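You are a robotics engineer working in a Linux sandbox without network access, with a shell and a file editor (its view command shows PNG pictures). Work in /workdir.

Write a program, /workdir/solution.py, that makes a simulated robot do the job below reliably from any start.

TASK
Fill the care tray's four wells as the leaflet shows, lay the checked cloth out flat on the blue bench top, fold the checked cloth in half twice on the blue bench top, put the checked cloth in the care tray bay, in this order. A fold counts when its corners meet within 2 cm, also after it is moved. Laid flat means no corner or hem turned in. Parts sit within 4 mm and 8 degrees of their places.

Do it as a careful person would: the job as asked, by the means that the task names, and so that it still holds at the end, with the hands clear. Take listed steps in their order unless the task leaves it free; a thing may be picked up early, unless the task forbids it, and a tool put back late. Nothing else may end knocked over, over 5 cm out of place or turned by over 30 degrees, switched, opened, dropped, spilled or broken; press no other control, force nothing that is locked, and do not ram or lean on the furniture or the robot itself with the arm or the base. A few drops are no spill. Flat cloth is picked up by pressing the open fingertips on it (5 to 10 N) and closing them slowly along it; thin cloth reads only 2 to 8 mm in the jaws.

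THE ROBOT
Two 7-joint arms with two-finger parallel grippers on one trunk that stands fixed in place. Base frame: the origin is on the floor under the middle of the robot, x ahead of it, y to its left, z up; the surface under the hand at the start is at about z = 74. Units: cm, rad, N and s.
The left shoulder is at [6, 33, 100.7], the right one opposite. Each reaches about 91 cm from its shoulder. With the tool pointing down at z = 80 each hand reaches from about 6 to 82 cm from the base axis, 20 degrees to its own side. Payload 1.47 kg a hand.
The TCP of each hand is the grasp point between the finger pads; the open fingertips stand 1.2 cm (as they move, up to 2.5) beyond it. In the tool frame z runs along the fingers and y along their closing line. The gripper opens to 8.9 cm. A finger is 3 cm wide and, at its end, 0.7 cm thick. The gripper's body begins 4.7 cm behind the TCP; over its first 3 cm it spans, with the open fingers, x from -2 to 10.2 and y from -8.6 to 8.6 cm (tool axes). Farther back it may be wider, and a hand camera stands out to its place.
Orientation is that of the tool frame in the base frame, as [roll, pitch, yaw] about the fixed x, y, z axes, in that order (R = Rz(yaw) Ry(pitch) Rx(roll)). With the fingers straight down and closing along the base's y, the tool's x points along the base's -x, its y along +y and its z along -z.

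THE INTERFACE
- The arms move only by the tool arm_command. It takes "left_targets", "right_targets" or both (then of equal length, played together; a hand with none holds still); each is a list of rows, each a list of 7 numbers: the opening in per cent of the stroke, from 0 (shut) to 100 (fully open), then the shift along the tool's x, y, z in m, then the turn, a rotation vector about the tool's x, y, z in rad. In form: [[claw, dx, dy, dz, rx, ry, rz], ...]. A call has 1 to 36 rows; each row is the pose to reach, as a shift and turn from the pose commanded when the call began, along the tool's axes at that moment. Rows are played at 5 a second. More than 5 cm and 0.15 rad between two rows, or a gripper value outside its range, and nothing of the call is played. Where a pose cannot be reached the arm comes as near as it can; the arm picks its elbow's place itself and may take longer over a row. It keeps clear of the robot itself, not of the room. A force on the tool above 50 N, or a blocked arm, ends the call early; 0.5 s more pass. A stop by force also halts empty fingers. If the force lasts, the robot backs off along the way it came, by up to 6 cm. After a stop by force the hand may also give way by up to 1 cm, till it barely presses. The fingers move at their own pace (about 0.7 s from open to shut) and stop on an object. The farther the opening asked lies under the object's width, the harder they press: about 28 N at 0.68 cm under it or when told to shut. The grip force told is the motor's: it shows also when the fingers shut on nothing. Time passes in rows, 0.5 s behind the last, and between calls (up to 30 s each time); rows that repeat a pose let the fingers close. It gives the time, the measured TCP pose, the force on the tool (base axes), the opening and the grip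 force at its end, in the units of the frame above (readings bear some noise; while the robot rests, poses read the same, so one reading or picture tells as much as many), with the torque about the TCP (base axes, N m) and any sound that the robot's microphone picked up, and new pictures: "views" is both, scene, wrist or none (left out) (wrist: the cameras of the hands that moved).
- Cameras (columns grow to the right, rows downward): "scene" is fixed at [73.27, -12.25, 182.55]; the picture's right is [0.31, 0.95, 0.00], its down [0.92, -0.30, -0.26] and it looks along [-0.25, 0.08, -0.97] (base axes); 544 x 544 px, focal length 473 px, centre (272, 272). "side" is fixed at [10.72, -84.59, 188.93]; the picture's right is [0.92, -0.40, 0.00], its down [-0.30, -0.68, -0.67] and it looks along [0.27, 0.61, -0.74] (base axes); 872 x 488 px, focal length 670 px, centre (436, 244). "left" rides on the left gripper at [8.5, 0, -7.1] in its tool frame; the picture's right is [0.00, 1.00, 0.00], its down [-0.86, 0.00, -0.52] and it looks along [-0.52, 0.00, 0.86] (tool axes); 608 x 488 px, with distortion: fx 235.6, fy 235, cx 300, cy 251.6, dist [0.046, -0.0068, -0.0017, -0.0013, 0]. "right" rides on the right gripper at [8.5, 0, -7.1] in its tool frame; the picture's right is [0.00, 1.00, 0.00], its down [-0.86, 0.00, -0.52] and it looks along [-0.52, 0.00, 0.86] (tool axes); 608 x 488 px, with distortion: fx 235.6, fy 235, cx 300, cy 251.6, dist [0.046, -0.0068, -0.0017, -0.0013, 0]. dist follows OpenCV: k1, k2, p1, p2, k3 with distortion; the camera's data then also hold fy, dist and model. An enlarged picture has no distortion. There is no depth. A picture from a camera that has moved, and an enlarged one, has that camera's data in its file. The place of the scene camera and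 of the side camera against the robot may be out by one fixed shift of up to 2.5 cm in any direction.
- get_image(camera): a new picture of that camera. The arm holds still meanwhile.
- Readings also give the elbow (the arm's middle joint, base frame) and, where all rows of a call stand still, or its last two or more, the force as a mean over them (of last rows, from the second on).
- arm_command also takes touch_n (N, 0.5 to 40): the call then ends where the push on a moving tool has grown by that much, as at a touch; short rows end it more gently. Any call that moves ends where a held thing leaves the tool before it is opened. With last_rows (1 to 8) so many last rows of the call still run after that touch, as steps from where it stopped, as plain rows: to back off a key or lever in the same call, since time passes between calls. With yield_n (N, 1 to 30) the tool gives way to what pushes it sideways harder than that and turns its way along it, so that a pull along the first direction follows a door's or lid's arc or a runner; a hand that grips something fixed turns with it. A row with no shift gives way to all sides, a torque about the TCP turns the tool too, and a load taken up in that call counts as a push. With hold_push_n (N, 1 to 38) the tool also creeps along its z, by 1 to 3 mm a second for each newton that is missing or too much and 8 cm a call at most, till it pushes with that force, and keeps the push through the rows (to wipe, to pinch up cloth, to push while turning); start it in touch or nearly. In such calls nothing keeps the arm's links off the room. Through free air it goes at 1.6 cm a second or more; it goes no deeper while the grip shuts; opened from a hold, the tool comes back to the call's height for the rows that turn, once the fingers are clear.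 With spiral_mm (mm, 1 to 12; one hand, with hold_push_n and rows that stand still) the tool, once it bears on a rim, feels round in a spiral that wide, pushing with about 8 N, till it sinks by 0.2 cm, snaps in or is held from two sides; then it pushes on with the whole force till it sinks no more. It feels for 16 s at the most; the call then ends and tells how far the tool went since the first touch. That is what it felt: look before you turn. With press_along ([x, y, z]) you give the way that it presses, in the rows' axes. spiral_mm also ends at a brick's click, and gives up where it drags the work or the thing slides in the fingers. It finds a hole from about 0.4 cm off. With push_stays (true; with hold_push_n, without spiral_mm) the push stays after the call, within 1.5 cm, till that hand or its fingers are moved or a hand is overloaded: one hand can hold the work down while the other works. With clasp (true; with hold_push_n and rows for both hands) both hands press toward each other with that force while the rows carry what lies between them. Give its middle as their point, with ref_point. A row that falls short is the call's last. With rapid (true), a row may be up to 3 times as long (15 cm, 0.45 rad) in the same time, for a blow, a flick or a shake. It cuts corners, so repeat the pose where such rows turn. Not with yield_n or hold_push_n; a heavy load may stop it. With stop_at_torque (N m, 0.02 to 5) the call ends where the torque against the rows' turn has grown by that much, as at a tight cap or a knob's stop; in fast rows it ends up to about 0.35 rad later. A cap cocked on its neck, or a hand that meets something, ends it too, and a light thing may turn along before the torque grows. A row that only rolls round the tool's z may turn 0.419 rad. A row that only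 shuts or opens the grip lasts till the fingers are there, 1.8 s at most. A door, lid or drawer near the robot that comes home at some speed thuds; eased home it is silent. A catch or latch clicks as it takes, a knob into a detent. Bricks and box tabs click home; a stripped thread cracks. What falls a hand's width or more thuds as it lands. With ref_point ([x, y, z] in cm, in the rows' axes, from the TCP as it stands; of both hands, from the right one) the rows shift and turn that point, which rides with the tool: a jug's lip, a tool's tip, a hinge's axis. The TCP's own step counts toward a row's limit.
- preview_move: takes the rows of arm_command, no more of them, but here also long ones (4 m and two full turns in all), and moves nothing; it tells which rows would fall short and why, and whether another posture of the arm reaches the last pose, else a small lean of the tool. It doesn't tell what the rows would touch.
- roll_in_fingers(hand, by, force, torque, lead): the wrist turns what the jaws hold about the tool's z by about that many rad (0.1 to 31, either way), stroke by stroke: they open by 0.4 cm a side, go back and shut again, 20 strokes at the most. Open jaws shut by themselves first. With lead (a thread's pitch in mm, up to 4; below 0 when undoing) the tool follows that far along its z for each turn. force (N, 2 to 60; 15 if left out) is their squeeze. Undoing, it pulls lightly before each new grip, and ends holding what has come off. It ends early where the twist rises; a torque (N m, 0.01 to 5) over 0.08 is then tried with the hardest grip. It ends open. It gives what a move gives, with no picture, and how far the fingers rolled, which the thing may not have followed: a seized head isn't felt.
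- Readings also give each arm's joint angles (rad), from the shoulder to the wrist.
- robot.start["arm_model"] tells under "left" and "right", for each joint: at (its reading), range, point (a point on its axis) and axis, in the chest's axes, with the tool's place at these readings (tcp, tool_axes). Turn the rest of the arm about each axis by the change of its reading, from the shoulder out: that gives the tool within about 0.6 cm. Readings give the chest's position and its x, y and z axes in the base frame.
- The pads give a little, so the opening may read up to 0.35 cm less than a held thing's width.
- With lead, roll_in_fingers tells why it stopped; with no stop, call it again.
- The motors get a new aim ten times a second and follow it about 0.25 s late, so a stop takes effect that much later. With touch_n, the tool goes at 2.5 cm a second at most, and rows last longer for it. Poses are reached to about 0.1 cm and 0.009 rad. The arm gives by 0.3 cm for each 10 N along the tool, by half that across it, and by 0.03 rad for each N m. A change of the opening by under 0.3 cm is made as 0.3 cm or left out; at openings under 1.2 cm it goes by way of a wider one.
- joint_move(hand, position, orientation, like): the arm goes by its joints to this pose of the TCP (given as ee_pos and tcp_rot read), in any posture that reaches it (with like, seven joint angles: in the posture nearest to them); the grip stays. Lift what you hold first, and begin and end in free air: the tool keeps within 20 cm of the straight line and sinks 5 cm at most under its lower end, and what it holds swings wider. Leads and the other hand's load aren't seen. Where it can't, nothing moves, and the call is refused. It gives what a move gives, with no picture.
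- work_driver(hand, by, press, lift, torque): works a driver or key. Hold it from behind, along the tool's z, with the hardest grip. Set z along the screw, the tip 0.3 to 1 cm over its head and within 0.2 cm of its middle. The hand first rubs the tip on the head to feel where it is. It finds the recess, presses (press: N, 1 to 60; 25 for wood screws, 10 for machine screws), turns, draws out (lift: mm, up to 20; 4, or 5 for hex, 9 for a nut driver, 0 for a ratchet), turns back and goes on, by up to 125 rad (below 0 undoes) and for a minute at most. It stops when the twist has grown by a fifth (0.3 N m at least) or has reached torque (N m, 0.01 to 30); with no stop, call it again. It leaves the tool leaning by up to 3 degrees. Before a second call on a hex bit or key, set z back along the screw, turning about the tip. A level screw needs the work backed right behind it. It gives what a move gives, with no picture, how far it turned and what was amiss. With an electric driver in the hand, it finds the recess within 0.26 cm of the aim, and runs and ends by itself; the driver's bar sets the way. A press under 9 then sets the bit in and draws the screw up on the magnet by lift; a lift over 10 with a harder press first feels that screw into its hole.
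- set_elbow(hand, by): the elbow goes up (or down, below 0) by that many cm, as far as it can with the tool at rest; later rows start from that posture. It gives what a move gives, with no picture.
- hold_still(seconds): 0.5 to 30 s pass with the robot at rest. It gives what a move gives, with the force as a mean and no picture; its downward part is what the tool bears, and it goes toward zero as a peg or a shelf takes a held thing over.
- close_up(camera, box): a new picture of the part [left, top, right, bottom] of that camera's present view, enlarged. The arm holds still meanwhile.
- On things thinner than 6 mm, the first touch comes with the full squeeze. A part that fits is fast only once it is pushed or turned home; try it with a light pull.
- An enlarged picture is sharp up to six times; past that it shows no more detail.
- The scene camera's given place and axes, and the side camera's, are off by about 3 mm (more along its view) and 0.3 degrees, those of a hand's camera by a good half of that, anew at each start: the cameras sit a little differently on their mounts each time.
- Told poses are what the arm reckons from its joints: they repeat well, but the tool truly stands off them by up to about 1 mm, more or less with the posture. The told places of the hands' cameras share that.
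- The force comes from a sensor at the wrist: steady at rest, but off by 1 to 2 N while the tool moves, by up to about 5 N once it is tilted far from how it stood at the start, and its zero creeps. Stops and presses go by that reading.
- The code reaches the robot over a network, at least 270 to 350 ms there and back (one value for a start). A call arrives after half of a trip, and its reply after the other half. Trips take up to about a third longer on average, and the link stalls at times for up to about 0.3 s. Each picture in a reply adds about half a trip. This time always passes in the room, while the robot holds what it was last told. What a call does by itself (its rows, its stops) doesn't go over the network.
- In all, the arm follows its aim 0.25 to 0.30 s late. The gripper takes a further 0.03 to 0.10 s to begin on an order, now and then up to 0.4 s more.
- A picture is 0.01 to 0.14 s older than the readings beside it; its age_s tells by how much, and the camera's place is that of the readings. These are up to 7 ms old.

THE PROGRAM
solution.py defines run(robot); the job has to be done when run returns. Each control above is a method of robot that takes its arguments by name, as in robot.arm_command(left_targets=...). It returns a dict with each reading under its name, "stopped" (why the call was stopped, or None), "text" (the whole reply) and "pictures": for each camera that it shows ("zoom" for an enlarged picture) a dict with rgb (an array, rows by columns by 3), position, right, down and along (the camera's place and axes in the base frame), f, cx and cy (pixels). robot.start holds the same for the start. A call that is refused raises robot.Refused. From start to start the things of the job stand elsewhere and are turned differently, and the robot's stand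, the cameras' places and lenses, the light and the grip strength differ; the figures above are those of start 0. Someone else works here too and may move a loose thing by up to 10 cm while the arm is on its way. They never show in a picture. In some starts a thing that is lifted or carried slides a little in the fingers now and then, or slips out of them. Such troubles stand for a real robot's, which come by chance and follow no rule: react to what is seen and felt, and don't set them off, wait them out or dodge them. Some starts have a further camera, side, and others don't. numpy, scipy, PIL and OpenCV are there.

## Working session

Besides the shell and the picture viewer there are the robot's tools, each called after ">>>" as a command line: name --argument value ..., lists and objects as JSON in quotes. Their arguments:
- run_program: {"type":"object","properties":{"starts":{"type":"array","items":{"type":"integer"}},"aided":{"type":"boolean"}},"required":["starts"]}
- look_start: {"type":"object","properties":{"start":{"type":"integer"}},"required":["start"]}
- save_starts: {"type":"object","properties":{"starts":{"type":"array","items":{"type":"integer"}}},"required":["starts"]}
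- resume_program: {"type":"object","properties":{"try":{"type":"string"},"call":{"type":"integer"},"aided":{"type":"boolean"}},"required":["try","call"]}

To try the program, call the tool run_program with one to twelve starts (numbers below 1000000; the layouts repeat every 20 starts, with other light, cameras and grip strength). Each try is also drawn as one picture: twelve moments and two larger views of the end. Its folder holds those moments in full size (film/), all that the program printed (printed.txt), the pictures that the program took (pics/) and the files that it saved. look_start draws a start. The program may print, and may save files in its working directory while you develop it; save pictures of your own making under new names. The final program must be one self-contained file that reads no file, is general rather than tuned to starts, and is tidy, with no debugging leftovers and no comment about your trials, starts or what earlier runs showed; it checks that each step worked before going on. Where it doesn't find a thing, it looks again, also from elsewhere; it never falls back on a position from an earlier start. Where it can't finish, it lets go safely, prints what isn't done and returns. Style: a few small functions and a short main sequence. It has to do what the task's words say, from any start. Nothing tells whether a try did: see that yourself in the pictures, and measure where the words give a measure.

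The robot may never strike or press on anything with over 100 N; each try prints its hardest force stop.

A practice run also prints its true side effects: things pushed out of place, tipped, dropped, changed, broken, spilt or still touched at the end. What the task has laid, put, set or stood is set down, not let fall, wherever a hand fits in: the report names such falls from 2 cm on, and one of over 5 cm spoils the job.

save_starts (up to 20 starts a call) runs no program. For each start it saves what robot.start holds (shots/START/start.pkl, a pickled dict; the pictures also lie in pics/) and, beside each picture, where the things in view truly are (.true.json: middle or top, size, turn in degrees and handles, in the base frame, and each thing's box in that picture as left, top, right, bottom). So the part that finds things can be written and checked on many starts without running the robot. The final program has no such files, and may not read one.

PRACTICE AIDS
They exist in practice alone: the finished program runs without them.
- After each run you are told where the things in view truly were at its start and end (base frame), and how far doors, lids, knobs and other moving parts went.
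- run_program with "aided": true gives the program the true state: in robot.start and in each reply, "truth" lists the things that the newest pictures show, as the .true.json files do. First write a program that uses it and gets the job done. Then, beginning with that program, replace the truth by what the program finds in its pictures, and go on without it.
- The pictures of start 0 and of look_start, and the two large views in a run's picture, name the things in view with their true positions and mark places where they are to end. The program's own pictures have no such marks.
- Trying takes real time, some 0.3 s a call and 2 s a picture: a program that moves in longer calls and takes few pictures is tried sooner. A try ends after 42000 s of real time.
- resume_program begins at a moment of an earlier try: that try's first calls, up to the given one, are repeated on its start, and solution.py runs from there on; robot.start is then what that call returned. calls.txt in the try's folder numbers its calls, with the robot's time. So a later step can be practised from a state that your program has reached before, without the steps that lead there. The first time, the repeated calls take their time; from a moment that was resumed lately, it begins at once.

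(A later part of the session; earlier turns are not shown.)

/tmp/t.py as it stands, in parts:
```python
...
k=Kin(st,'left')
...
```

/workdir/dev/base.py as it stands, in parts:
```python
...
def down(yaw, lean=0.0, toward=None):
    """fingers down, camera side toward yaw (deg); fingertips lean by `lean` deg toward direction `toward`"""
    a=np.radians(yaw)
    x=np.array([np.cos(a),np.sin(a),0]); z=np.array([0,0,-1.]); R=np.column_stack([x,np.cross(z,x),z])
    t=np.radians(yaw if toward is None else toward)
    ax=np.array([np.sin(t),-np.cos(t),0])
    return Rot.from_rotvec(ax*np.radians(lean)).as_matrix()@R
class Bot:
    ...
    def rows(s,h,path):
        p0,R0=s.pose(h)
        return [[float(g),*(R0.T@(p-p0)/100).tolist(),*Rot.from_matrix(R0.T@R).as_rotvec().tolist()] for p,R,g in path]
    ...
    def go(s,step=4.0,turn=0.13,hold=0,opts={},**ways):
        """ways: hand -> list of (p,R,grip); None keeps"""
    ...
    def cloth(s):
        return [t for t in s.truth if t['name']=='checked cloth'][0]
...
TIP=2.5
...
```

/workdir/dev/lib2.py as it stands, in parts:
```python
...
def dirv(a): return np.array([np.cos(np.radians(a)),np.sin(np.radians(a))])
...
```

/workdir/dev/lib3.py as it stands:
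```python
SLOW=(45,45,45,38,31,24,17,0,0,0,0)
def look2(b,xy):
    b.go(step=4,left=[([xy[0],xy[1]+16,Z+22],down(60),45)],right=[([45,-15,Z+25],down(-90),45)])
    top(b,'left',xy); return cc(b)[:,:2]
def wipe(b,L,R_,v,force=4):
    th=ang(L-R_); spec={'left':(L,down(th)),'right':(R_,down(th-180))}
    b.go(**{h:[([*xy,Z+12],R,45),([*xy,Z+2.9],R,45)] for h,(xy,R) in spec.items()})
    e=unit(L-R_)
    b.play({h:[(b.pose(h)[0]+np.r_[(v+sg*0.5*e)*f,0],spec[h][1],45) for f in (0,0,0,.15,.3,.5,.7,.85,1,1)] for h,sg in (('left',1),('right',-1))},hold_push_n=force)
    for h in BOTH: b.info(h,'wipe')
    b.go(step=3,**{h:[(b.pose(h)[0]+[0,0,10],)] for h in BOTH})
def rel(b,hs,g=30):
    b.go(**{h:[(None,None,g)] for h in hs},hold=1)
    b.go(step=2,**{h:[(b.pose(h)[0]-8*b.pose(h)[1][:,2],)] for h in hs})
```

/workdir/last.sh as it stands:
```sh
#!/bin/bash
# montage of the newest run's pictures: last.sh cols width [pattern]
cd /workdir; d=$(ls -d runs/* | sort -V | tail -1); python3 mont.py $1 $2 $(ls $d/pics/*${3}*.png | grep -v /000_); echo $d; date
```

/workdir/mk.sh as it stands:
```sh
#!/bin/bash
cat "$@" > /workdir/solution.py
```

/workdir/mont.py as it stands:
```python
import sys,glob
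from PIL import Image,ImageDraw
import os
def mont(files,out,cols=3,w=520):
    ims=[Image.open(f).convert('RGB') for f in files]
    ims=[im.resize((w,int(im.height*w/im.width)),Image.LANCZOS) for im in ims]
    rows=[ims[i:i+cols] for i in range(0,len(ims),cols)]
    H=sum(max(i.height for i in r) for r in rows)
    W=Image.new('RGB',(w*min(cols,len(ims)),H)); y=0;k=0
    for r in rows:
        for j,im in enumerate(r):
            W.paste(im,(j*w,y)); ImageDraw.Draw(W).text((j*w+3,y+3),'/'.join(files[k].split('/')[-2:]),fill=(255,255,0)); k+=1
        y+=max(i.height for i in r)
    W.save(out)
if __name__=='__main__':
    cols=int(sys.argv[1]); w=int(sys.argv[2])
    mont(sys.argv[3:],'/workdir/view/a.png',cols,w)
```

View /workdir/view/a.png

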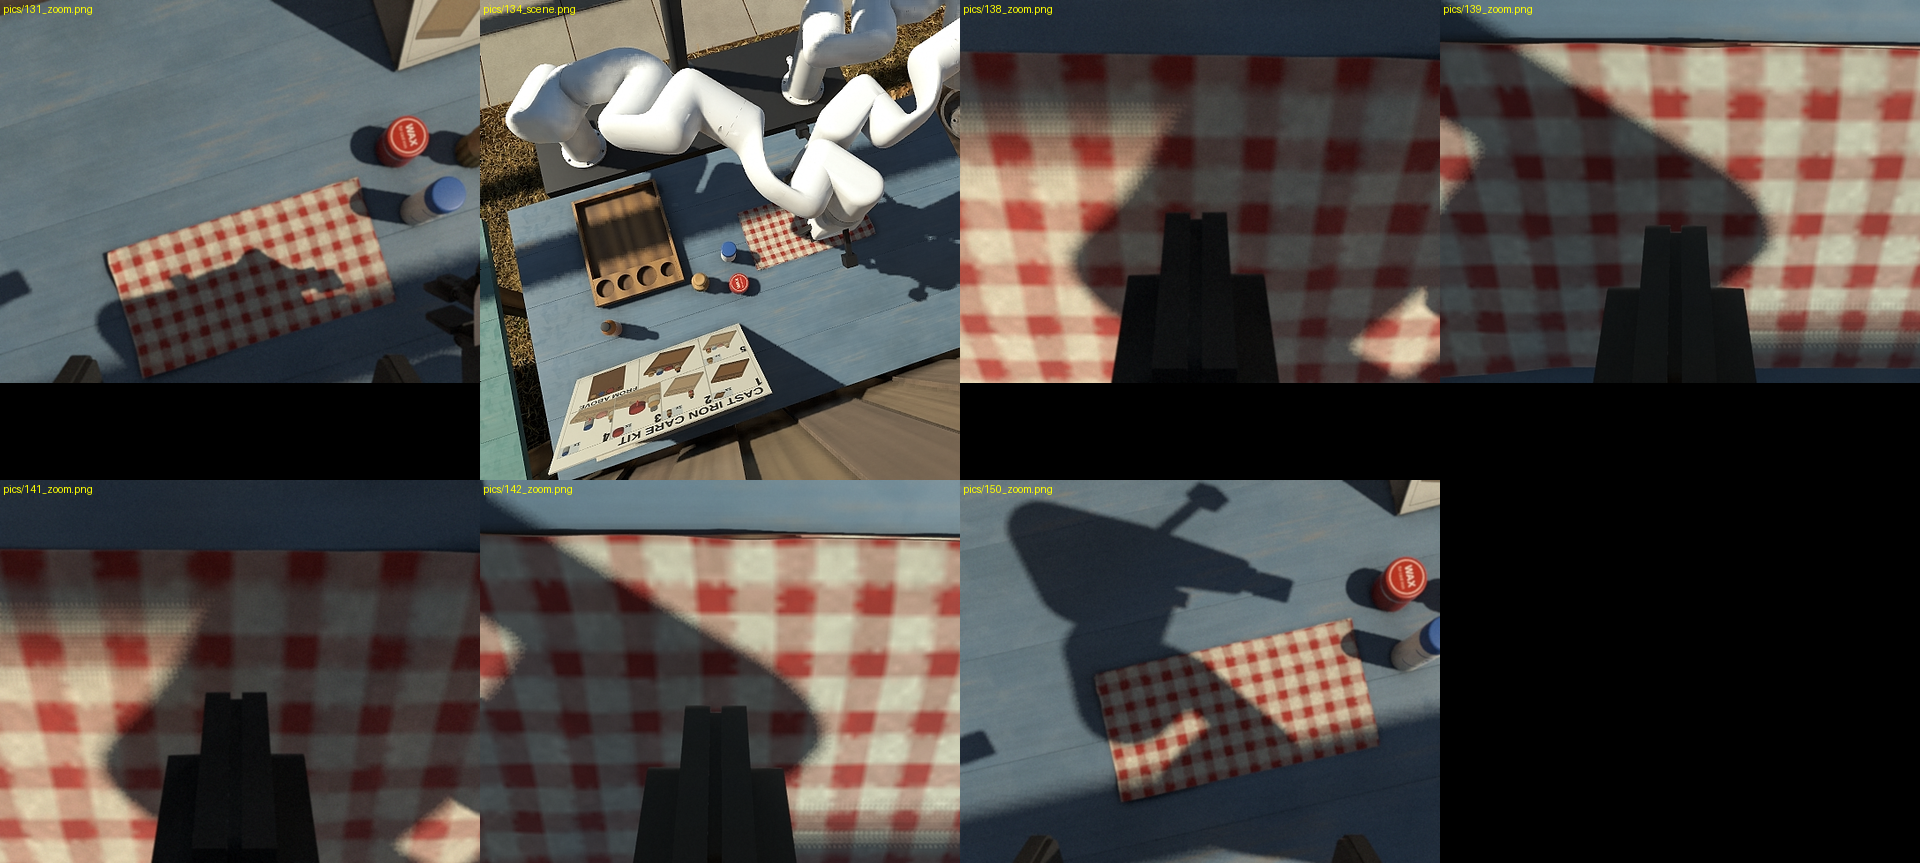

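```bash
cd /workdir && cat > dev/e9.py <<'E'
def run(robot):
    b=Bot(robot); print({k:v for k,v in b.cloth().items() if k!='own_corners'})
    b.go(left=[([48,28,Z+20],down(90),60)],right=[([48,-2,Z+20],down(-90),60)])
    first=True
    for c in ((46,19),(55,8),(45,0),(60,12)):
      for th in (0,30,45,60,90,120,135,150):
        out=[]
        for sp in (0,8,16):
            ways={}
            for h,sg in (('left',1),('right',-1)):
                yaw=th if sg>0 else th-180
                R=down(yaw,sp,yaw+180)
                ways[h+'_targets']=b.rows(h,[(np.r_[np.array(c)+sg*w*dirv(th),Z+z]-TIP*R[:,2],R,60) for w,z in ((16,15),(6.4,15),(6.4,1))])
            r=robot.preview_move(**ways)
            bad=[k for k in r if 'short' in k]
            if bad and first: print(r['text']); first=False
            out.append('ok' if not bad else 'X'+''.join(k[0] for k in bad))
        print(c,th,out)
E
./mk.sh dev/base.py dev/kin.py dev/lib2.py dev/lib3.py dev/e9.py; python3 - <<'E'
import json,glob
for s in range(20):
    t=json.load(open(sorted(glob.glob(f'/workdir/shots/{s}/pics/*scene*.true.json'))[0]))['things']
    d={x['name']:x for x in t}
    if s==0: print(d['checked cloth'],d['care tray'],d['wax tin'])
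    g=lambda n:[v for k,v in d[n].items() if isinstance(v,list) and len(v)==3][0][:2] if n in d else None
    print(s,g('care tray'),g('checked cloth'),[g(n) for n in ('flax oil bottle','wax tin','scouring salt jar','pot brush')])
E
```

```text
{'name': 'checked cloth', 'centre': [46.1, 40.6, 75.6], 'corners': [[59.0, 38.7, 75.5], [39.5, 49.8, 75.1], [33.6, 39.7, 74.9], [52.3, 32.2, 77.3]], 'top_z': 80.7, 'own_corners': [[41.1, 45.5, 74.1], [33.6, 39.7, 74.9], [54.0, 40.8, 74.1], [52.5, 50.4, 74.1]], 'lies_open': 0.29, 'box': [420, 183, 501, 282]} {'name': 'care tray', 'centre': [36.6, -28.0, 75.4], 'size': [23.1, 29.2, 2.8], 'yaw': -90.0, 'tilt': 0, 'foot_top_z': [74.0, 76.8], 'box': [103, 216, 232, 349]} {'name': 'wax tin', 'centre': [56.4, -3.4, 75.7], 'size': [5.0, 5.0, 3.4], 'yaw': 177.0, 'tilt': 0, 'foot_top_z': [74.0, 77.4], 'box': [282, 310, 305, 334]}
0 [36.6, -28.0] [46.1, 40.6] [[57.7, -36.8], [56.4, -3.4], [47.9, -3.6], [53.1, -12.7]]
1 [36.6, -28.0] [46.2, 34.8] [[58.6, -4.9], [47.1, -9.7], [55.4, -44.1], [59.6, -28.4]]
2 [46.6, -23.0] [58.6, 44.3] [[59.7, -39.8], [56.9, 8.3], [65.5, -24.8], [59.8, -3.4]]
3 [41.6, -33.0] [44.5, 33.4] [[66.1, -22.9], [69.4, -8.2], [65.4, -45.6], [64.6, -38.9]]
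4 [51.6, -23.0] [55.7, 42.4] [[72.5, -37.0], [75.0, -29.1], [75.0, -15.7], [58.3, 4.4]]
5 [51.6, -43.0] [62.7, 27.4] [[76.1, -35.3], [69.3, -23.1], [61.2, -20.7], [75.3, -47.6]]
6 [41.6, -33.0] [50.9, 31.3] [[63.5, -37.0], [52.9, -11.5], [65.8, -28.6], [60.6, -2.4]]
7 [41.6, -33.0] [51.6, 28.5] [[65.0, -30.2], [63.6, -40.9], [52.6, -4.7], [49.8, -15.9]]
8 None [58.5, 41.4] [[76.1, -24.0], [75.5, -46.4], [76.5, -32.6], [61.5, -3.1]]
9 None [55.7, 36.2] [[70.5, -28.9], [72.2, -10.5], [61.4, -11.1], [69.2, -43.8]]
10 [51.6, -38.0] [61.8, 29.6] [[71.7, -32.0], [76.9, -11.2], [66.7, -9.6], [56.8, -16.6]]
11 [36.6, -33.0] [41.1, 31.4] [[58.4, -43.7], [50.7, -7.1], [59.1, -36.5], [57.6, -21.6]]
12 [46.6, -23.0] [61.8, 43.9] [[68.7, -9.5], [58.5, 9.5], [51.5, 5.1], [69.7, -21.5]]
13 [51.6, -23.0] [59.9, 40.5] [[73.5, -32.8], [67.4, -1.1], [57.5, 4.4], [74.3, -18.9]]
14 None [49.0, 21.6] [[65.8, -35.6], [60.5, -18.3], [64.8, -49.4], [66.2, -27.4]]
15 [51.6, -23.0] [54.7, 46.0] [[71.7, -16.9], [71.6, 1.9], [73.5, -24.1], [73.0, -32.9]]
16 None [55.4, 29.1] [[62.7, -53.4], [70.2, -21.3], [73.4, -40.7], [71.9, -33.2]]
17 [46.6, -33.0] [48.3, 26.1] [[67.9, -46.8], [68.1, -21.4], [67.8, -31.3], [67.3, -1.7]]
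18 [36.6, -43.0] [41.7, 27.5] [[55.9, -57.5], [53.2, -23.2], [59.1, -49.4], [61.5, -9.0]]
19 [41.6, -23.0] [50.3, 42.5] [[61.1, -17.9], [51.5, 2.6], [61.0, -25.8], [60.5, -9.3]]
```

>>> resume_program --try "018_start0" --call 93 --aided true

```text
start 0: the program ran to its end; ended at 292 s after 97 calls; force stops 0; side effects: none; picture: runs/022_start0/film.png
truly, at the start (base frame, cm): flax oil bottle middle [57.7, -36.8, 78.9], turned -12.0 degrees; wax tin middle [56.4, -3.4, 75.7], turned 177.0 degrees; scouring salt jar middle [47.9, -3.6, 77.5], turned -53.0 degrees; pot brush middle [53.1, -12.7, 77.5], turned 180.0 degrees; checked cloth middle [46.1, 40.6, 75.6], its own corners [[41.1, 45.5, 74.1], [33.6, 39.7, 74.9], [54.0, 40.8, 74.1], [52.5, 50.4, 74.1]], 29% lying open; blue bench top top [53.0, 5.0, 74.0], turned -90.0 degrees; care tray bay top [33.5, -28.0, 74.6], turned -90.0 degrees; care tray middle [36.6, -28.0, 75.4], turned -90.0 degrees; leaflet middle [75.8, -27.3, 87.3], turned -89.0 degrees
truly, at the end (base frame, cm): flax oil bottle middle [57.7, -36.8, 78.9], turned -12.0 degrees; wax tin middle [56.4, -3.4, 75.7], turned 177.0 degrees; scouring salt jar middle [47.9, -3.6, 77.5], turned -53.0 degrees; pot brush middle [53.1, -12.7, 77.5], turned 180.0 degrees; checked cloth middle [46.4, 19.2, 74.2], its own corners [[54.2, 36.1, 74.1], [54.2, 2.3, 74.4], [54.0, 3.1, 75.0], [54.1, 35.4, 75.3]], 53% lying open; blue bench top top [53.0, 5.0, 74.0], turned -90.0 degrees; care tray bay top [33.5, -28.0, 74.6], turned -90.0 degrees; care tray middle [36.6, -28.0, 75.4], turned -90.0 degrees; leaflet middle [75.8, -27.3, 87.3], turned -89.0 degrees
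{'name': 'checked cloth', 'centre': [46.4, 19.2, 74.2], 'corners': [[54.2, 2.3, 74.4], [54.2, 36.1, 74.1], [37.8, 35.9, 75.2], [37.5, 2.3, 74.1]], 'top_z': 75.3, 'lies_open': 0.53}
right hand would fall short: row 1, 2, 3 (row 1: joint 7 at its end (1 is at the shoulder); short by 6.4 cm and 0.349 rad; another posture of the arm reaches the last pose)
(46, 19) 0 ['Xr', 'Xr', 'Xr']
(46, 19) 30 ['ok', 'ok', 'ok']
(46, 19) 45 ['ok', 'ok', 'ok']
(46, 19) 60 ['ok', 'ok', 'ok']
(46, 19) 90 ['ok', 'ok', 'ok']
(46, 19) 120 ['ok', 'ok', 'ok']
(46, 19) 135 ['ok', 'ok', 'ok']
(46, 19) 150 ['ok', 'Xr', 'Xr']
(55, 8) 0 ['Xr', 'Xlr', 'Xlr']
(55, 8) 30 ['ok', 'ok', 'ok']
(55, 8) 45 ['ok', 'ok', 'ok']
(55, 8) 60 ['ok', 'ok', 'ok']
(55, 8) 90 ['ok', 'ok', 'ok']
(55, 8) 120 ['ok', 'ok', 'ok']
(55, 8) 135 ['ok', 'ok', 'ok']
(55, 8) 150 ['Xr', 'Xr', 'Xr']
(45, 0) 0 ['Xr', 'Xr', 'Xlr']
(45, 0) 30 ['ok', 'ok', 'ok']
(45, 0) 45 ['ok', 'ok', 'ok']
(45, 0) 60 ['ok', 'ok', 'ok']
(45, 0) 90 ['ok', 'ok', 'ok']
(45, 0) 120 ['ok', 'ok', 'ok']
(45, 0) 135 ['Xl', 'ok', 'ok']
(45, 0) 150 ['Xl', 'Xl', 'Xl']
(60, 12) 0 ['Xlr', 'Xlr', 'Xlr']
(60, 12) 30 ['ok', 'Xl', 'Xl']
(60, 12) 45 ['ok', 'ok', 'ok']
(60, 12) 60 ['ok', 'ok', 'ok']
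(60, 12) 90 ['ok', 'ok', 'ok']
(60, 12) 120 ['ok', 'ok', 'ok']
(60, 12) 135 ['Xr', 'Xr', 'Xr']
(60, 12) 150 ['Xr', 'Xr', 'Xr']
```

```bash
cd /workdir
mkdir -p src && cat > src/m0_head.py <<'E'
"""Fill the care tray, spread the checked cloth, fold it twice and lay it in the tray's bay.

Lengths are in cm, angles in degrees, heights are counted from the bench top.
"""
import cv2
import numpy as np
from scipy import ndimage, optimize
from scipy.spatial.transform import Rotation

BENCH_Z = 74.0
HANDS = ("left", "right")
SHOULDER = {"left": np.array([6.0, 33.0, 100.7]), "right": np.array([6.0, -33.0, 100.7])}
FINGERTIP = 2.5      # how far the fingertips stand beyond the TCP
STROKE = 8.88        # the jaws' full opening
E
cat > src/m1_motion.py <<'E'


class Trouble(Exception):
    """A step cannot be finished."""


# ---------------------------------------------------------------- geometry

def heading(angle):
    return np.array([np.cos(np.radians(angle)), np.sin(np.radians(angle))])


def angle_of(v):
    return float(np.degrees(np.arctan2(v[1], v[0])))


def wrap(angle, period=360):
    return (angle + period / 2) % period - period / 2


def length(v):
    return float(np.linalg.norm(v))


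def unit(v):
    return np.asarray(v, float) / max(length(v), 1e-9)


def bearing(hand, xy):
    """The direction in which a place lies from a hand's shoulder."""
    return angle_of(np.asarray(xy[:2]) - SHOULDER[hand][:2])


def spot(xy, height, yaw, grip, lean=(0, 0)):
    """A hand's pose: where its fingertips are, which way its camera side faces,
    its opening in per cent, and by how much its fingers lean toward x and y."""
    return np.array([xy[0], xy[1], height, yaw, grip, lean[0], lean[1]], float)


def tool_pose(s):
    """The TCP's position and axes at a spot."""
    upright = Rotation.from_euler("xyz", [180, 0, s[3]], degrees=True)
    axes = (Rotation.from_rotvec([s[6], -s[5], 0], degrees=True) * upright).as_matrix()
    return np.array([s[0], s[1], BENCH_Z + s[2]]) - FINGERTIP * axes[:, 2], axes


def within_reach(hand, s):
    position, axes = tool_pose(s)
    arm = position - 24.7 * axes[:, 2] - SHOULDER[hand]
    sideways = unit(arm - (arm @ axes[:, 2]) * axes[:, 2])
    return length(arm - 7.6 * sideways) < 62.5


def reaching(hand, s):
    """The spot with its fingers leaning outward as far as the arm's reach needs."""
    s = s.copy()
    for _ in range(50):
        if within_reach(hand, s):
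            break
        s[5:] += heading(bearing(hand, s))
    return s


def posture(model, chest, position, axes):
    """Joint angles that reach a pose with the elbow up."""
    points = np.array(model["point"]) + chest
    joints = np.array(model["axis"])
    aim = np.radians(angle_of(position - points[0]))
    turn = wrap(np.arctan2(axes[1, 0], axes[0, 0]) - aim, 2 * np.pi)
    low, high = np.array(model["range"]).T + [[0.05], [-0.05]]

    def miss(q):
        tcp = np.array(model["tcp"]) + chest
        tool = np.array(model["tool_axes"]).T
        for i in reversed(range(7)):
            step = Rotation.from_rotvec(joints[i] * (q[i] - model["at"][i])).as_matrix()
            tcp, tool = points[i] + step @ (tcp - points[i]), step @ tool
        return np.r_[(tcp - position) / 30, Rotation.from_matrix(tool @ axes.T).as_rotvec(), 0.02 * q[2]]

    guess = np.array([aim, 0, 0, 1.6, 0, 1.5, -turn]) * [joints[0, 2], 1, 1, 1, 1, 1, joints[0, 2]]
    return optimize.least_squares(miss, np.clip(guess, low, high), bounds=(low, high)).x


# ---------------------------------------------------------------- moving

class Rig:
    """The robot with its newest readings."""

    def __init__(self, robot):
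        self.robot = robot
        self.now = robot.start
        self.grip = {h: round(100 * min(1, self.opening(h) / STROKE)) * (self.opening(h) > 1.2) for h in HANDS}

    def call(self, control, **arguments):
        reply = getattr(self.robot, control)(**arguments)
        if "left_ee_pos" in reply:
            self.now = reply
        return reply

    def opening(self, hand):
        return self.now[hand + "_opening"]

    def force(self, hand):
        return np.array(self.now[hand + "_force"])

    def pose(self, hand):
        axes = Rotation.from_euler("xyz", self.now[hand + "_tcp_rot"]).as_matrix()
        return np.array(self.now[hand + "_ee_pos"], float), axes

    def at(self, hand):
        """The hand's present spot; its yaw tells how far the wrist is wound up."""
        position, axes = self.pose(hand)
        tip = position + FINGERTIP * axes[:, 2]
        lean = unit(axes[:2, 2]) * np.degrees(np.arccos(np.clip(-axes[2, 2], -1, 1)))
        yaw = angle_of(Rotation.from_rotvec([-lean[1], lean[0], 0], degrees=True).apply(axes[:, 0]))
        wound = bearing(hand, tip) + np.degrees(self.now[hand + "_joint angles"][6])
        return spot(tip, tip[2] - BENCH_Z, wound + wrap(yaw - wound), self.grip[hand], lean)

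    def shifted(self, hand, by=(0, 0), up=0, grip=None):
        s = self.at(hand)
        s[:3] += [by[0], by[1], up]
        s[4] = s[4] if grip is None else grip
        return s

    def play(self, paths, **options):
        """Plays one spot a row. True if every hand got to its last one."""
        for first in range(0, len(next(iter(paths.values()))), 36):
            rows = {}
            for hand, path in paths.items():
                origin, frame = self.pose(hand)
                poses = [(s[4], *tool_pose(s)) for s in path[first:first + 36]]
                rows[hand + "_targets"] = [
                    [float(grip), *(frame.T @ (p - origin) / 100).tolist(),
                     *Rotation.from_matrix(frame.T @ axes).as_rotvec().tolist()] for grip, p, axes in poses]
                self.grip[hand] = poses[-1][0]
            if self.call("arm_command", **rows, **options)["stopped"]:
                return False
            if "hold_push_n" not in options and any(
                    length(self.pose(h)[0] - tool_pose(path[first:first + 36][-1])[0]) > 0.8
                    for h, path in paths.items()):
                return False
        return True

    def move(self, ways, step=4.0, rest=0, **options):
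        """Takes each hand through its list of spots, the hands in step with each other."""
        last = {hand: self.at(hand) for hand in ways}
        paths = {hand: [] for hand in ways}
        for targets in zip(*ways.values()):
            goal = {hand: reaching(hand, s) for hand, s in zip(ways, targets)}
            count = 1
            for hand, s in goal.items():
                s[3] = bearing(hand, s) + wrap(s[3] - bearing(hand, s))
                change = s - last[hand]
                count = max(count, length(change[:3]) / step, (abs(change[3]) + length(change[5:])) / 7.5)
            shares = np.linspace(0, 1, int(np.ceil(count)) + 1)[1:]
            for hand, s in goal.items():
                paths[hand] += [last[hand] + share * (s - last[hand]) for share in shares]
            last = goal
        return self.play({hand: path + path[-1:] * rest for hand, path in paths.items()}, **options)

    def swing(self, hand, s):
        """Takes a hand to a spot by its joints, which also brings the elbow back up."""
        position, axes = tool_pose(reaching(hand, s))
        like = posture(self.robot.start["arm_model"][hand], np.array(self.now["chest position"]), position, axes)
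        try:
            self.call("joint_move", hand=hand, position=position.tolist(), like=like.tolist(),
                      orientation=Rotation.from_matrix(axes).as_euler("xyz").tolist())
        except self.robot.Refused:
            return False
        return self.grip[hand] == s[4] or self.move({hand: [s]})
E
cat > dev/dbg.py <<'E'
# ---- debugging helpers (not part of the final program)
_call=Rig.call
def _dbg_call(self,control,**a):
    r=_call(self,control,**a)
    if r.get('truth'): self.truth=r['truth']
    if r.get('stopped'): print('   STOP t=%s'%r.get('t'),r['stopped'][:110])
    sh=[k+': '+str(v)[:110] for k,v in r.items() if 'short' in k]
    if sh and control!='preview_move': print('   SHORT',sh)
    return r
Rig.call=_dbg_call
def tr(rig,name='checked cloth'):
    return [t for t in getattr(rig,'truth',None) or rig.robot.start['truth'] if t['name']==name][0]
def cc(rig,tag=''):
    c=tr(rig); print('  ',tag,'t',rig.now['t'],'corners',c['own_corners'],'open',c['lies_open'],'top',c['top_z']); return np.array(c['own_corners'])[:,:2]
def info(rig,hs=HANDS,tag=''):
    for h in hs: print('  ',tag,h,np.round(rig.at(h),1).tolist(),'F',rig.now[h+'_force'],'open',rig.opening(h),'ff',rig.now[h+'_finger_force'],'q',np.round(rig.now[h+'_joint angles'],1).tolist())
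def fz(rig,hs=HANDS):
    for h in hs: rig.call('close_up',camera=h,box=[200,190,400,340])
def top(rig,h,xy):
    a=bearing(h,xy)
    if not rig.move({h:[spot(np.array(xy)-10.3*heading(a),30.4,a,100,31*heading(a))]}): print('top short')
    return rig.call('close_up',camera=h,box=[130,30,470,310])['pictures']['zoom']
E
cat > dev/e10.py <<'E'
def pinch(rig,places,opening=45,force=6):
    ok=rig.move({h:[spot(xy,14,yaw,opening),spot(xy,0.5,yaw,opening)] for h,(xy,yaw) in places.items()})
    assert ok
    gs=[opening]*3+list(np.arange(opening-7,14,-7))+[0]*4
    rig.play({h:[spot(xy,0.5,yaw,g) for g in gs] for h,(xy,yaw) in places.items()},hold_push_n=force)
    info(rig,places,'pinch')
    rig.move({h:[rig.at(h)] for h in places},rest=2); info(rig,places,'squeezed')
def pair(c,th,w,z,grip=0,lean=(0,0)):
    return {'left':spot(c+w*heading(th),z,th,grip,lean),'right':spot(c-w*heading(th),z,th-180,grip,lean)}
def together(rig,steps,**kw):
    ok=rig.move({h:[s[h] for s in steps] for h in steps[0]},**kw)
    if not ok: print('FAILED MOVE'); info(rig)
def release(rig,hs,g=30):
    rig.move({h:[rig.shifted(h,grip=g)] for h in hs},rest=1)
    rig.move({h:[rig.shifted(h,-8*rig.pose(h)[1][:2,2],8)] for h in hs},step=2)
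def fold(rig,L,R_,opening,centre,th2,head):
    th=angle_of(L-R_); c=(L+R_)/2; w=length(L-R_)/2; d=heading(head)
    together(rig,[pair(c,th,max(w,14),20,opening)])
    pinch(rig,{'left':(L,th),'right':(R_,th-180)},opening); fz(rig)
    end=centre+7*d
    together(rig,[pair(c,th,w,4),pair(c,th,w,20),pair(end-22*d,th2,w,20),pair(end-22*d,th2,w,17)],step=2.5,rest=3); cc(rig,'hang')
    together(rig,[pair(end-14*d,th2,w,12.5,0,-10*d),pair(end-3*d,th2,w,2.3,0,-25*d),pair(end,th2,w,1.3,0,-25*d)],step=2); cc(rig,'laid')
    release(rig,HANDS)
    rig.move({'left':[spot((45,40),25,40,45)],'right':[spot((45,-15),25,-40,45)]})
    top(rig,'left',centre); return cc(rig,'free')
def run(robot):
    rig=Rig(robot); k=cc(rig); info(rig)
    L=(k[0]+k[3])/2; R_=(k[1]+k[2])/2; e=unit(L-R_)
    k=fold(rig,L-2*e,R_+2*e,45,np.array([50,21.]),145,235)
    m=k.mean(0); d=heading(235); q=np.array(tr(rig)['corners'])[:,:2]; f=q[np.argsort(q@d)[2:]].mean(0); u=unit(m-f); print(m,f)
    k=fold(rig,m-1.7*u,f+2.0*u,59,np.array([48,14.]),90,180)
E
./mk.sh src/m0_head.py src/m1_motion.py dev/dbg.py dev/e10.py; sed -n '78,84p' runs/018_start0/calls.txt; grep -n close_up runs/018_start0/calls.txt | tail -3
```

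```text
78 208.3 s arm_command
79 211.2 s arm_command
80 213.1 s arm_command
81 215.6 s arm_command
82 218.8 s arm_command
83 219.2 s close_up
84 223.4 s arm_command
77:77 203.3 s close_up
83:83 219.2 s close_up
93:93 253.4 s close_up
```

>>> resume_program --try "018_start0" --call 83 --aided true

```text
start 0: the program crashed; ended at 225 s after 2 calls; force stops 0; side effects: none; picture: runs/023_start0/film.png
truly, at the start (base frame, cm): flax oil bottle middle [57.7, -36.8, 78.9], turned -12.0 degrees; wax tin middle [56.4, -3.4, 75.7], turned 177.0 degrees; scouring salt jar middle [47.9, -3.6, 77.5], turned -53.0 degrees; pot brush middle [53.1, -12.7, 77.5], turned 180.0 degrees; checked cloth middle [46.1, 40.6, 75.6], its own corners [[41.1, 45.5, 74.1], [33.6, 39.7, 74.9], [54.0, 40.8, 74.1], [52.5, 50.4, 74.1]], 29% lying open; blue bench top top [53.0, 5.0, 74.0], turned -90.0 degrees; care tray bay top [33.5, -28.0, 74.6], turned -90.0 degrees; care tray middle [36.6, -28.0, 75.4], turned -90.0 degrees; leaflet middle [75.8, -27.3, 87.3], turned -89.0 degrees
truly, at the end (base frame, cm): flax oil bottle middle [57.7, -36.8, 78.9], turned -12.0 degrees; wax tin middle [56.4, -3.4, 75.7], turned 177.0 degrees; scouring salt jar middle [47.9, -3.6, 77.5], turned -53.0 degrees; pot brush middle [53.1, -12.7, 77.5], turned 180.0 degrees; checked cloth middle [51.6, 19.1, 74.1], its own corners [[34.8, 36.0, 74.1], [34.7, 2.4, 74.1], [67.9, 3.0, 74.6], [68.0, 35.4, 75.2]], 99% lying open; blue bench top top [53.0, 5.0, 74.0], turned -90.0 degrees; care tray bay top [33.5, -28.0, 74.6], turned -90.0 degrees; care tray middle [36.6, -28.0, 75.4], turned -90.0 degrees; leaflet middle [75.8, -27.3, 87.3], turned -89.0 degrees
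    t 219.2 corners [[34.8, 36.0, 74.1], [34.7, 2.4, 74.1], [67.9, 3.0, 74.6], [68.0, 35.4, 75.2]] open 0.99 top 75.2
    left [40.2, 22.0, 30.4, -17.6, 100.0, 29.4, -9.2] F [-0.2, -0.2, 0.8] open 8.88 ff 0.0 q [-2.0, 1.1, 2.6, 2.6, -0.8, 1.1, 0.6]
    right [45.0, -15.0, 22.5, 269.7, 45.0, -0.1, 0.2] F [-0.4, 0.0, 0.4] open 3.96 ff 0.2 q [-1.2, -0.9, 1.2, 2.1, 0.8, 1.5, 1.4]
FAILED MOVE
    left [43.6, 25.6, 27.3, 15.0, 59.6, 20.4, -6.3] F [0.0, -0.1, 0.4] open 7.32 ff 0.1 q [-2.1, 0.9, 2.4, 2.5, -0.7, 1.1, 1.0]
    right [46.8, -9.2, 21.7, 163.0, 45.0, -0.2, -0.0] F [0.0, 0.2, 0.4] open 3.96 ff 0.1 q [-1.7, -1.7, 0.9, 1.9, 1.5, 2.3, 3.1]
Traceback (most recent call last):
  File "solution.py", line 235, in run
    k=fold(rig,L-2*e,R_+2*e,45,np.array([50,21.]),145,235)
  File "solution.py", line 225, in fold
    pinch(rig,{'left':(L,th),'right':(R_,th-180)},opening); fz(rig)
    ~~~~~^^^^^^^^^^^^^^^^^^^^^^^^^^^^^^^^^^^^^^^^^^^^^^^^^
  File "solution.py", line 209, in pinch
    assert ok
           ^^
AssertionError
```

```bash
cd /workdir && ./last.sh 4 480
```

```text
runs/023_start0
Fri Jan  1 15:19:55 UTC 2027
```

View /workdir/view/a.png

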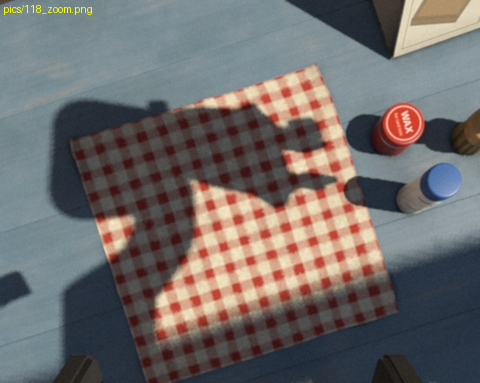

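```bash
cd /workdir && sed -i 's/wound = bearing(hand, tip) + np.degrees/wound = bearing(hand, tip) - np.degrees/' src/m1_motion.py && python3 - <<'E'
s=open('/workdir/dev/e10.py').read()
s=s.replace("k=cc(rig); info(rig)\n","k=cc(rig)\n    print(rig.swing('left',spot((48,35),22,60,45)),rig.swing('right',spot((48,-10),22,-60,45))); info(rig)\n")
s=s.replace("    top(rig,'left',centre); return","    top(rig,'left',centre); info(rig); return")
open('/workdir/dev/e10.py','w').write(s)
E
./mk.sh src/m0_head.py src/m1_motion.py dev/dbg.py dev/e10.py
```

```text
(no output)
```

>>> resume_program --try "018_start0" --call 83 --aided true

```text
start 0: the program crashed; ended at 267 s after 18 calls; force stops 0; side effects: none; picture: runs/024_start0/film.png
truly, at the start (base frame, cm): flax oil bottle middle [57.7, -36.8, 78.9], turned -12.0 degrees; wax tin middle [56.4, -3.4, 75.7], turned 177.0 degrees; scouring salt jar middle [47.9, -3.6, 77.5], turned -53.0 degrees; pot brush middle [53.1, -12.7, 77.5], turned 180.0 degrees; checked cloth middle [46.1, 40.6, 75.6], its own corners [[41.1, 45.5, 74.1], [33.6, 39.7, 74.9], [54.0, 40.8, 74.1], [52.5, 50.4, 74.1]], 29% lying open; blue bench top top [53.0, 5.0, 74.0], turned -90.0 degrees; care tray bay top [33.5, -28.0, 74.6], turned -90.0 degrees; care tray middle [36.6, -28.0, 75.4], turned -90.0 degrees; leaflet middle [75.8, -27.3, 87.3], turned -89.0 degrees
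truly, at the end (base frame, cm): flax oil bottle middle [57.7, -36.8, 78.9], turned -12.0 degrees; wax tin middle [56.4, -3.4, 75.7], turned 177.0 degrees; scouring salt jar middle [47.9, -3.6, 77.5], turned -53.0 degrees; pot brush middle [53.1, -12.7, 77.5], turned 180.0 degrees; checked cloth middle [56.2, 33.3, 75.2], its own corners [[43.8, 43.4, 74.1], [69.3, 23.2, 74.1], [69.7, 25.3, 74.2], [45.1, 44.6, 75.5]], 25% lying open; blue bench top top [53.0, 5.0, 74.0], turned -90.0 degrees; care tray bay top [33.5, -28.0, 74.6], turned -90.0 degrees
0.2, 0.0, 2.2, 0.0, 1.1, 1.0]
    right [48.0, -10.0, 22.0, -60.0, 45.0, 0.1, 0.1] F [-0.7, -0.1, 0.1] open 3.96 ff 0.0 q [0.3, 0.0, 0.2, 2.0, -0.0, 1.2, 1.6]
   pinch left [51.5, 33.6, 0.1, 90.0, 0.0, 0.2, 0.1] F [-0.9, -0.2, 6.0] open 0.24 ff 27.8 q [-0.1, 0.3, 0.0, 2.3, -0.0, 0.5, 1.6]
   pinch right [51.5, 4.7, 0.1, -90.1, 0.0, 0.1, -0.1] F [-0.9, -0.1, 6.1] open 0.48 ff 3.3 q [0.6, 0.7, 0.1, 1.7, -0.1, 0.8, 2.3]
   squeezed left [51.5, 33.6, 0.1, 90.0, 0.0, 0.2, 0.1] F [-0.7, -0.3, 6.1] open 0.24 ff 28.3 q [-0.1, 0.3, 0.0, 2.3, -0.0, 0.5, 1.6]
   squeezed right [51.5, 4.7, 0.1, -90.1, 0.0, 0.1, -0.1] F [-0.9, -0.1, 6.0] open 0.48 ff 3.1 q [0.6, 0.7, 0.1, 1.7, -0.1, 0.8, 2.3]
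   hang t 250.2 corners [[44.8, 42.9, 75.5], [72.9, 24.3, 75.8], [72.7, 25.5, 77.0], [46.4, 43.6, 76.0]] open 0.1 top 92.2
FAILED MOVE
    left [45.5, 39.8, 15.5, -117.0, 0.0, 1.6, 1.6] F [10.1, -8.7, -0.7] open 0.4 ff 28.3 q [-2.2, -2.0, 0.9, 2.3, 1.5, 2.4, 3.1]
    right [68.1, 23.9, 15.4, -34.2, 0.0, 26.7, 27.0] F [-9.9, 8.3, 0.3] open 0.24 ff 27.4 q [0.6, 1.0, 0.3, 1.0, -0.3, 0.5, 1.5]
   laid t 254.2 corners [[43.7, 39.0, 74.5], [70.2, 23.3, 74.5], [70.1, 24.9, 75.8], [43.7, 41.0, 75.0]] open 0.09 top 91.0
top short
    left [45.0, 39.7, 23.6, -110.0, 100.0, 1.2, 1.8] F [0.0, 0.1, 0.2] open 4.24 ff 0.1 q [-2.6, -2.0, 0.5, 2.1, 1.5, 2.7, 3.1]
    right [63.5, 16.4, 23.5, -35.2, 45.0, 25.2, 23.8] F [-0.1, -0.2, 0.1] open 2.64 ff 0.0 q [0.5, 0.6, 0.3, 1.4, -0.2, 0.5, 1.4]
   free t 262.9 corners [[43.8, 43.4, 74.1], [69.3, 23.2, 74.1], [69.7, 25.3, 74.2], [45.1, 44.6, 75.5]] open 0.25 top 79.8
[56.975 34.125] [54.1  29.05]
FAILED MOVE
    left [45.0, 39.7, 23.6, -110.0, 59.0, 1.2, 1.8] F [0.0, 0.0, 0.1] open 8.72 ff 0.1 q [-2.6, -2.0, 0.5, 2.1, 1.5, 2.7, 3.1]
    right [62.9, 16.5, 23.3, -38.9, 59.0, 24.4, 22.5] F [-0.3, -0.3, 0.1] open 4.04 ff 0.1 q [0.5, 0.6, 0.3, 1.4, -0.2, 0.6, 1.5]
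Traceback (most recent call last):
  File "solution.py", line 238, in run
    k=fold(rig,m-1.7*u,f+2.0*u,59,np.array([48,14.]),90,180)
  File "solution.py", line 225, in fold
    pinch(rig,{'left':(L,th),'right':(R_,th-180)},opening); fz(rig)
    ~~~~~^^^^^^^^^^^^^^^^^^^^^^^^^^^^^^^^^^^^^^^^^^^^^^^^^
  File "solution.py", line 209, in pinch
    assert ok
           ^^
AssertionError
```

```bash
cd /workdir && ./last.sh 4 480
```

```text
runs/024_start0
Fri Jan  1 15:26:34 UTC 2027
```

View /workdir/view/a.png

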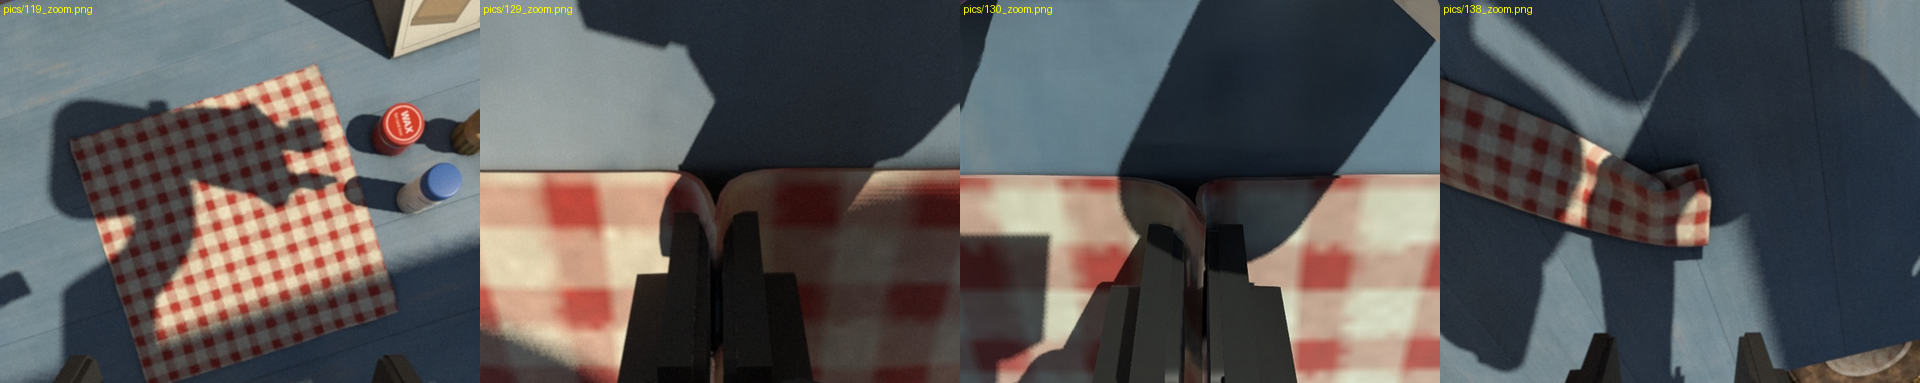

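```bash
cd /workdir && python3 - <<'E'
s=open('/workdir/src/m1_motion.py').read()
s=s.replace('wound = bearing(hand, tip) - np.degrees','wound = bearing(hand, tip) + SIDE[hand] * np.degrees')
open('/workdir/src/m1_motion.py','w').write(s)
s=open('/workdir/src/m0_head.py').read()
s=s.replace('SHOULDER =','SIDE = {"left": 1, "right": -1}\nSHOULDER =')
open('/workdir/src/m0_head.py','w').write(s)
s=open('/workdir/dev/e10.py').read()
s=s.replace("rig.move({h:[rig.at(h)] for h in places},rest=2)","rig.move({h:[rig.shifted(h,up=0.3)] for h in places},rest=2)")
s=s.replace("print('FAILED MOVE'); info(rig)","print('FAILED MOVE'); info(rig); raise SystemExit")
open('/workdir/dev/e10.py','w').write(s)
E
./mk.sh src/m0_head.py src/m1_motion.py dev/dbg.py dev/e10.py
```

```text
(no output)
```

>>> resume_program --try "018_start0" --call 83 --aided true

```text
start 0: the program ran to its end; ended at 306 s after 29 calls; force stops 0; side effects: none; picture: runs/025_start0/film.png
truly, at the start (base frame, cm): flax oil bottle middle [57.7, -36.8, 78.9], turned -12.0 degrees; wax tin middle [56.4, -3.4, 75.7], turned 177.0 degrees; scouring salt jar middle [47.9, -3.6, 77.5], turned -53.0 degrees; pot brush middle [53.1, -12.7, 77.5], turned 180.0 degrees; checked cloth middle [46.1, 40.6, 75.6], its own corners [[41.1, 45.5, 74.1], [33.6, 39.7, 74.9], [54.0, 40.8, 74.1], [52.5, 50.4, 74.1]], 29% lying open; blue bench top top [53.0, 5.0, 74.0], turned -90.0 degrees; care tray bay top [33.5, -28.0, 74.6], turned -90.0 degrees; care tray middle [36.6, -28.0, 75.4], turned -90.0 degrees; leaflet middle [75.8, -27.3, 87.3], turned -89.0 degrees
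truly, at the end (base frame, cm): flax oil bottle middle [57.7, -36.8, 78.9], turned -12.0 degrees; wax tin middle [56.4, -3.4, 75.7], turned 177.0 degrees; scouring salt jar middle [47.9, -3.6, 77.5], turned -53.0 degrees; pot brush middle [53.1, -12.7, 77.5], turned 180.0 degrees; checked cloth middle [48.1, 14.4, 74.4], its own corners [[56.2, 22.3, 74.5], [56.4, 22.3, 74.9], [55.7, 21.8, 75.4], [55.1, 22.2, 74.1]], 27% lying open; blue bench top top [53.0, 5.0, 74.0], turned -90.0 degrees; care tray bay top [33.5, -28.0, 74.6], turned -90.0 degrees; care tray middle [36.6, -28.0, 75.4], turned -90.0 degrees; leaflet middle [75.8, -27.3, 87.3], turned -89.0 degrees
, 0.0, 2.2, -0.0, 1.1, 1.0]
    right [48.0, -10.0, 21.9, -59.9, 45.0, 0.1, 0.0] F [0.0, -0.1, 0.6] open 3.96 ff 0.0 q [0.4, 0.0, 0.1, 2.0, -0.0, 1.2, 1.5]
   pinch left [51.6, 33.7, 0.1, 89.9, 0.0, 0.3, 0.2] F [1.1, 0.6, 4.9] open 0.24 ff 28.6 q [-0.1, 0.3, 0.0, 2.3, -0.0, 0.5, 1.6]
   pinch right [51.4, 4.8, 0.1, -90.2, 0.0, -0.0, 0.1] F [0.0, 0.0, 6.4] open 0.32 ff 2.7 q [0.6, 0.7, 0.1, 1.7, -0.1, 0.8, 2.3]
   squeezed left [51.4, 33.7, 0.1, 89.9, 0.0, -0.0, 0.2] F [1.1, 0.7, 2.6] open 0.24 ff 27.4 q [-0.1, 0.3, 0.0, 2.3, -0.0, 0.5, 1.6]
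   squeezed right [51.3, 4.7, 0.2, -90.2, 0.0, -0.1, 0.0] F [1.0, 0.5, 2.6] open 0.32 ff 3.1 q [0.6, 0.7, 0.1, 1.7, -0.1, 0.8, 2.3]
   hang t 249.8 corners [[44.7, 42.8, 75.7], [72.7, 24.0, 75.9], [72.7, 25.3, 77.0], [46.1, 43.3, 76.0]] open 0.1 top 92.4
   laid t 253.7 corners [[40.7, 37.2, 74.1], [68.4, 17.8, 74.4], [67.5, 18.2, 74.9], [41.0, 36.6, 75.4]] open 0.51 top 76.7
    left [40.1, 23.6, 30.4, -15.0, 100.0, 29.9, -8.1] F [0.1, -0.1, 0.7] open 8.88 ff 0.1 q [0.1, -0.9, 0.2, 2.7, 0.2, 0.9, -0.2]
    right [45.1, -15.0, 25.0, -39.6, 45.0, 0.0, 0.4] F [-0.2, -0.4, 0.3] open 3.92 ff 0.1 q [-0.1, -0.2, 0.5, 2.1, 0.1, 1.2, 1.0]
   free t 264.8 corners [[40.7, 37.2, 74.1], [68.4, 17.8, 74.4], [67.5, 18.2, 75.0], [41.0, 36.6, 75.4]] open 0.52 top 75.4
[54.4  27.45] [45.05 13.8 ]
   pinch left [53.6, 26.0, 0.3, 55.6, 0.0, 0.3, -0.2] F [-1.4, 0.4, 6.0] open 0.64 ff 8.8 q [-0.2, 0.4, 0.3, 2.2, -0.2, 0.6, 1.3]
   pinch right [46.3, 15.6, 0.2, -124.5, 0.0, 0.4, 0.4] F [0.6, 0.6, 4.9] open 0.64 ff 4.9 q [1.0, 0.8, -0.1, 1.5, 0.1, 0.8, 3.0]
   squeezed left [53.5, 26.1, 0.3, 55.6, 0.0, 0.1, -0.2] F [0.4, -0.1, 1.3] open 0.64 ff 8.2 q [-0.2, 0.4, 0.3, 2.2, -0.2, 0.6, 1.3]
   squeezed right [46.3, 15.6, 0.2, -124.5, 0.0, 0.3, 0.3] F [0.7, 0.9, 2.7] open 0.64 ff 5.0 q [1.0, 0.8, -0.1, 1.5, 0.1, 0.9, 3.0]
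   hang t 289.5 corners [[61.6, 22.4, 75.5], [63.3, 22.1, 75.5], [64.1, 21.9, 76.6], [60.0, 21.9, 76.5]] open 0.07 top 92.5
   laid t 294.7 corners [[56.2, 22.3, 74.4], [56.4, 22.3, 74.9], [55.7, 21.8, 75.4], [55.1, 22.2, 74.1]] open 0.26 top 76.7
    left [38.6, 18.3, 30.3, -24.5, 100.0, 27.9, -12.9] F [-0.2, 0.2, 0.8] open 8.88 ff 0.0 q [2.7, 1.1, -2.6, 2.6, 0.9, 1.2, -0.7]
    right [45.0, -15.0, 24.9, -39.9, 45.0, -0.1, 0.2] F [-0.1, -0.5, -0.1] open 4.04 ff 0.0 q [1.7, -0.4, -1.1, 2.1, -0.4, 1.3, 1.4]
   free t 305.4 corners [[56.2, 22.3, 74.5], [56.4, 22.3, 74.9], [55.7, 21.8, 75.4], [55.1, 22.2, 74.1]] open 0.27 top 75.6
```

```bash
cd /workdir && ./last.sh 4 480; cut -c1-170 $(ls -d runs/* | sort -V | tail -1)/printed.txt | head -12
```

```text
runs/025_start0
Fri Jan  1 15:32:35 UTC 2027
    t 219.2 corners [[34.8, 36.0, 74.1], [34.7, 2.4, 74.1], [67.9, 3.0, 74.6], [68.0, 35.4, 75.2]] open 0.99 top 75.2
True True
    left [48.0, 35.0, 22.1, 60.0, 45.0, -0.0, 0.4] F [0.2, 0.1, 0.0] open 4.04 ff 0.0 q [-0.1, -0.2, 0.0, 2.2, -0.0, 1.1, 1.0]
    right [48.0, -10.0, 21.9, -59.9, 45.0, 0.1, 0.0] F [0.0, -0.1, 0.6] open 3.96 ff 0.0 q [0.4, 0.0, 0.1, 2.0, -0.0, 1.2, 1.5]
   pinch left [51.6, 33.7, 0.1, 89.9, 0.0, 0.3, 0.2] F [1.1, 0.6, 4.9] open 0.24 ff 28.6 q [-0.1, 0.3, 0.0, 2.3, -0.0, 0.5, 1.6]
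   pinch right [51.4, 4.8, 0.1, -90.2, 0.0, -0.0, 0.1] F [0.0, 0.0, 6.4] open 0.32 ff 2.7 q [0.6, 0.7, 0.1, 1.7, -0.1, 0.8, 2.3]
   squeezed left [51.4, 33.7, 0.1, 89.9, 0.0, -0.0, 0.2] F [1.1, 0.7, 2.6] open 0.24 ff 27.4 q [-0.1, 0.3, 0.0, 2.3, -0.0, 0.5, 1.6]
   squeezed right [51.3, 4.7, 0.2, -90.2, 0.0, -0.1, 0.0] F [1.0, 0.5, 2.6] open 0.32 ff 3.1 q [0.6, 0.7, 0.1, 1.7, -0.1, 0.8, 2.3]
   hang t 249.8 corners [[44.7, 42.8, 75.7], [72.7, 24.0, 75.9], [72.7, 25.3, 77.0], [46.1, 43.3, 76.0]] open 0.1 top 92.4
   laid t 253.7 corners [[40.7, 37.2, 74.1], [68.4, 17.8, 74.4], [67.5, 18.2, 74.9], [41.0, 36.6, 75.4]] open 0.51 top 76.7
    left [40.1, 23.6, 30.4, -15.0, 100.0, 29.9, -8.1] F [0.1, -0.1, 0.7] open 8.88 ff 0.1 q [0.1, -0.9, 0.2, 2.7, 0.2, 0.9, -0.2]
    right [45.1, -15.0, 25.0, -39.6, 45.0, 0.0, 0.4] F [-0.2, -0.4, 0.3] open 3.92 ff 0.1 q [-0.1, -0.2, 0.5, 2.1, 0.1, 1.2, 1.0]
```

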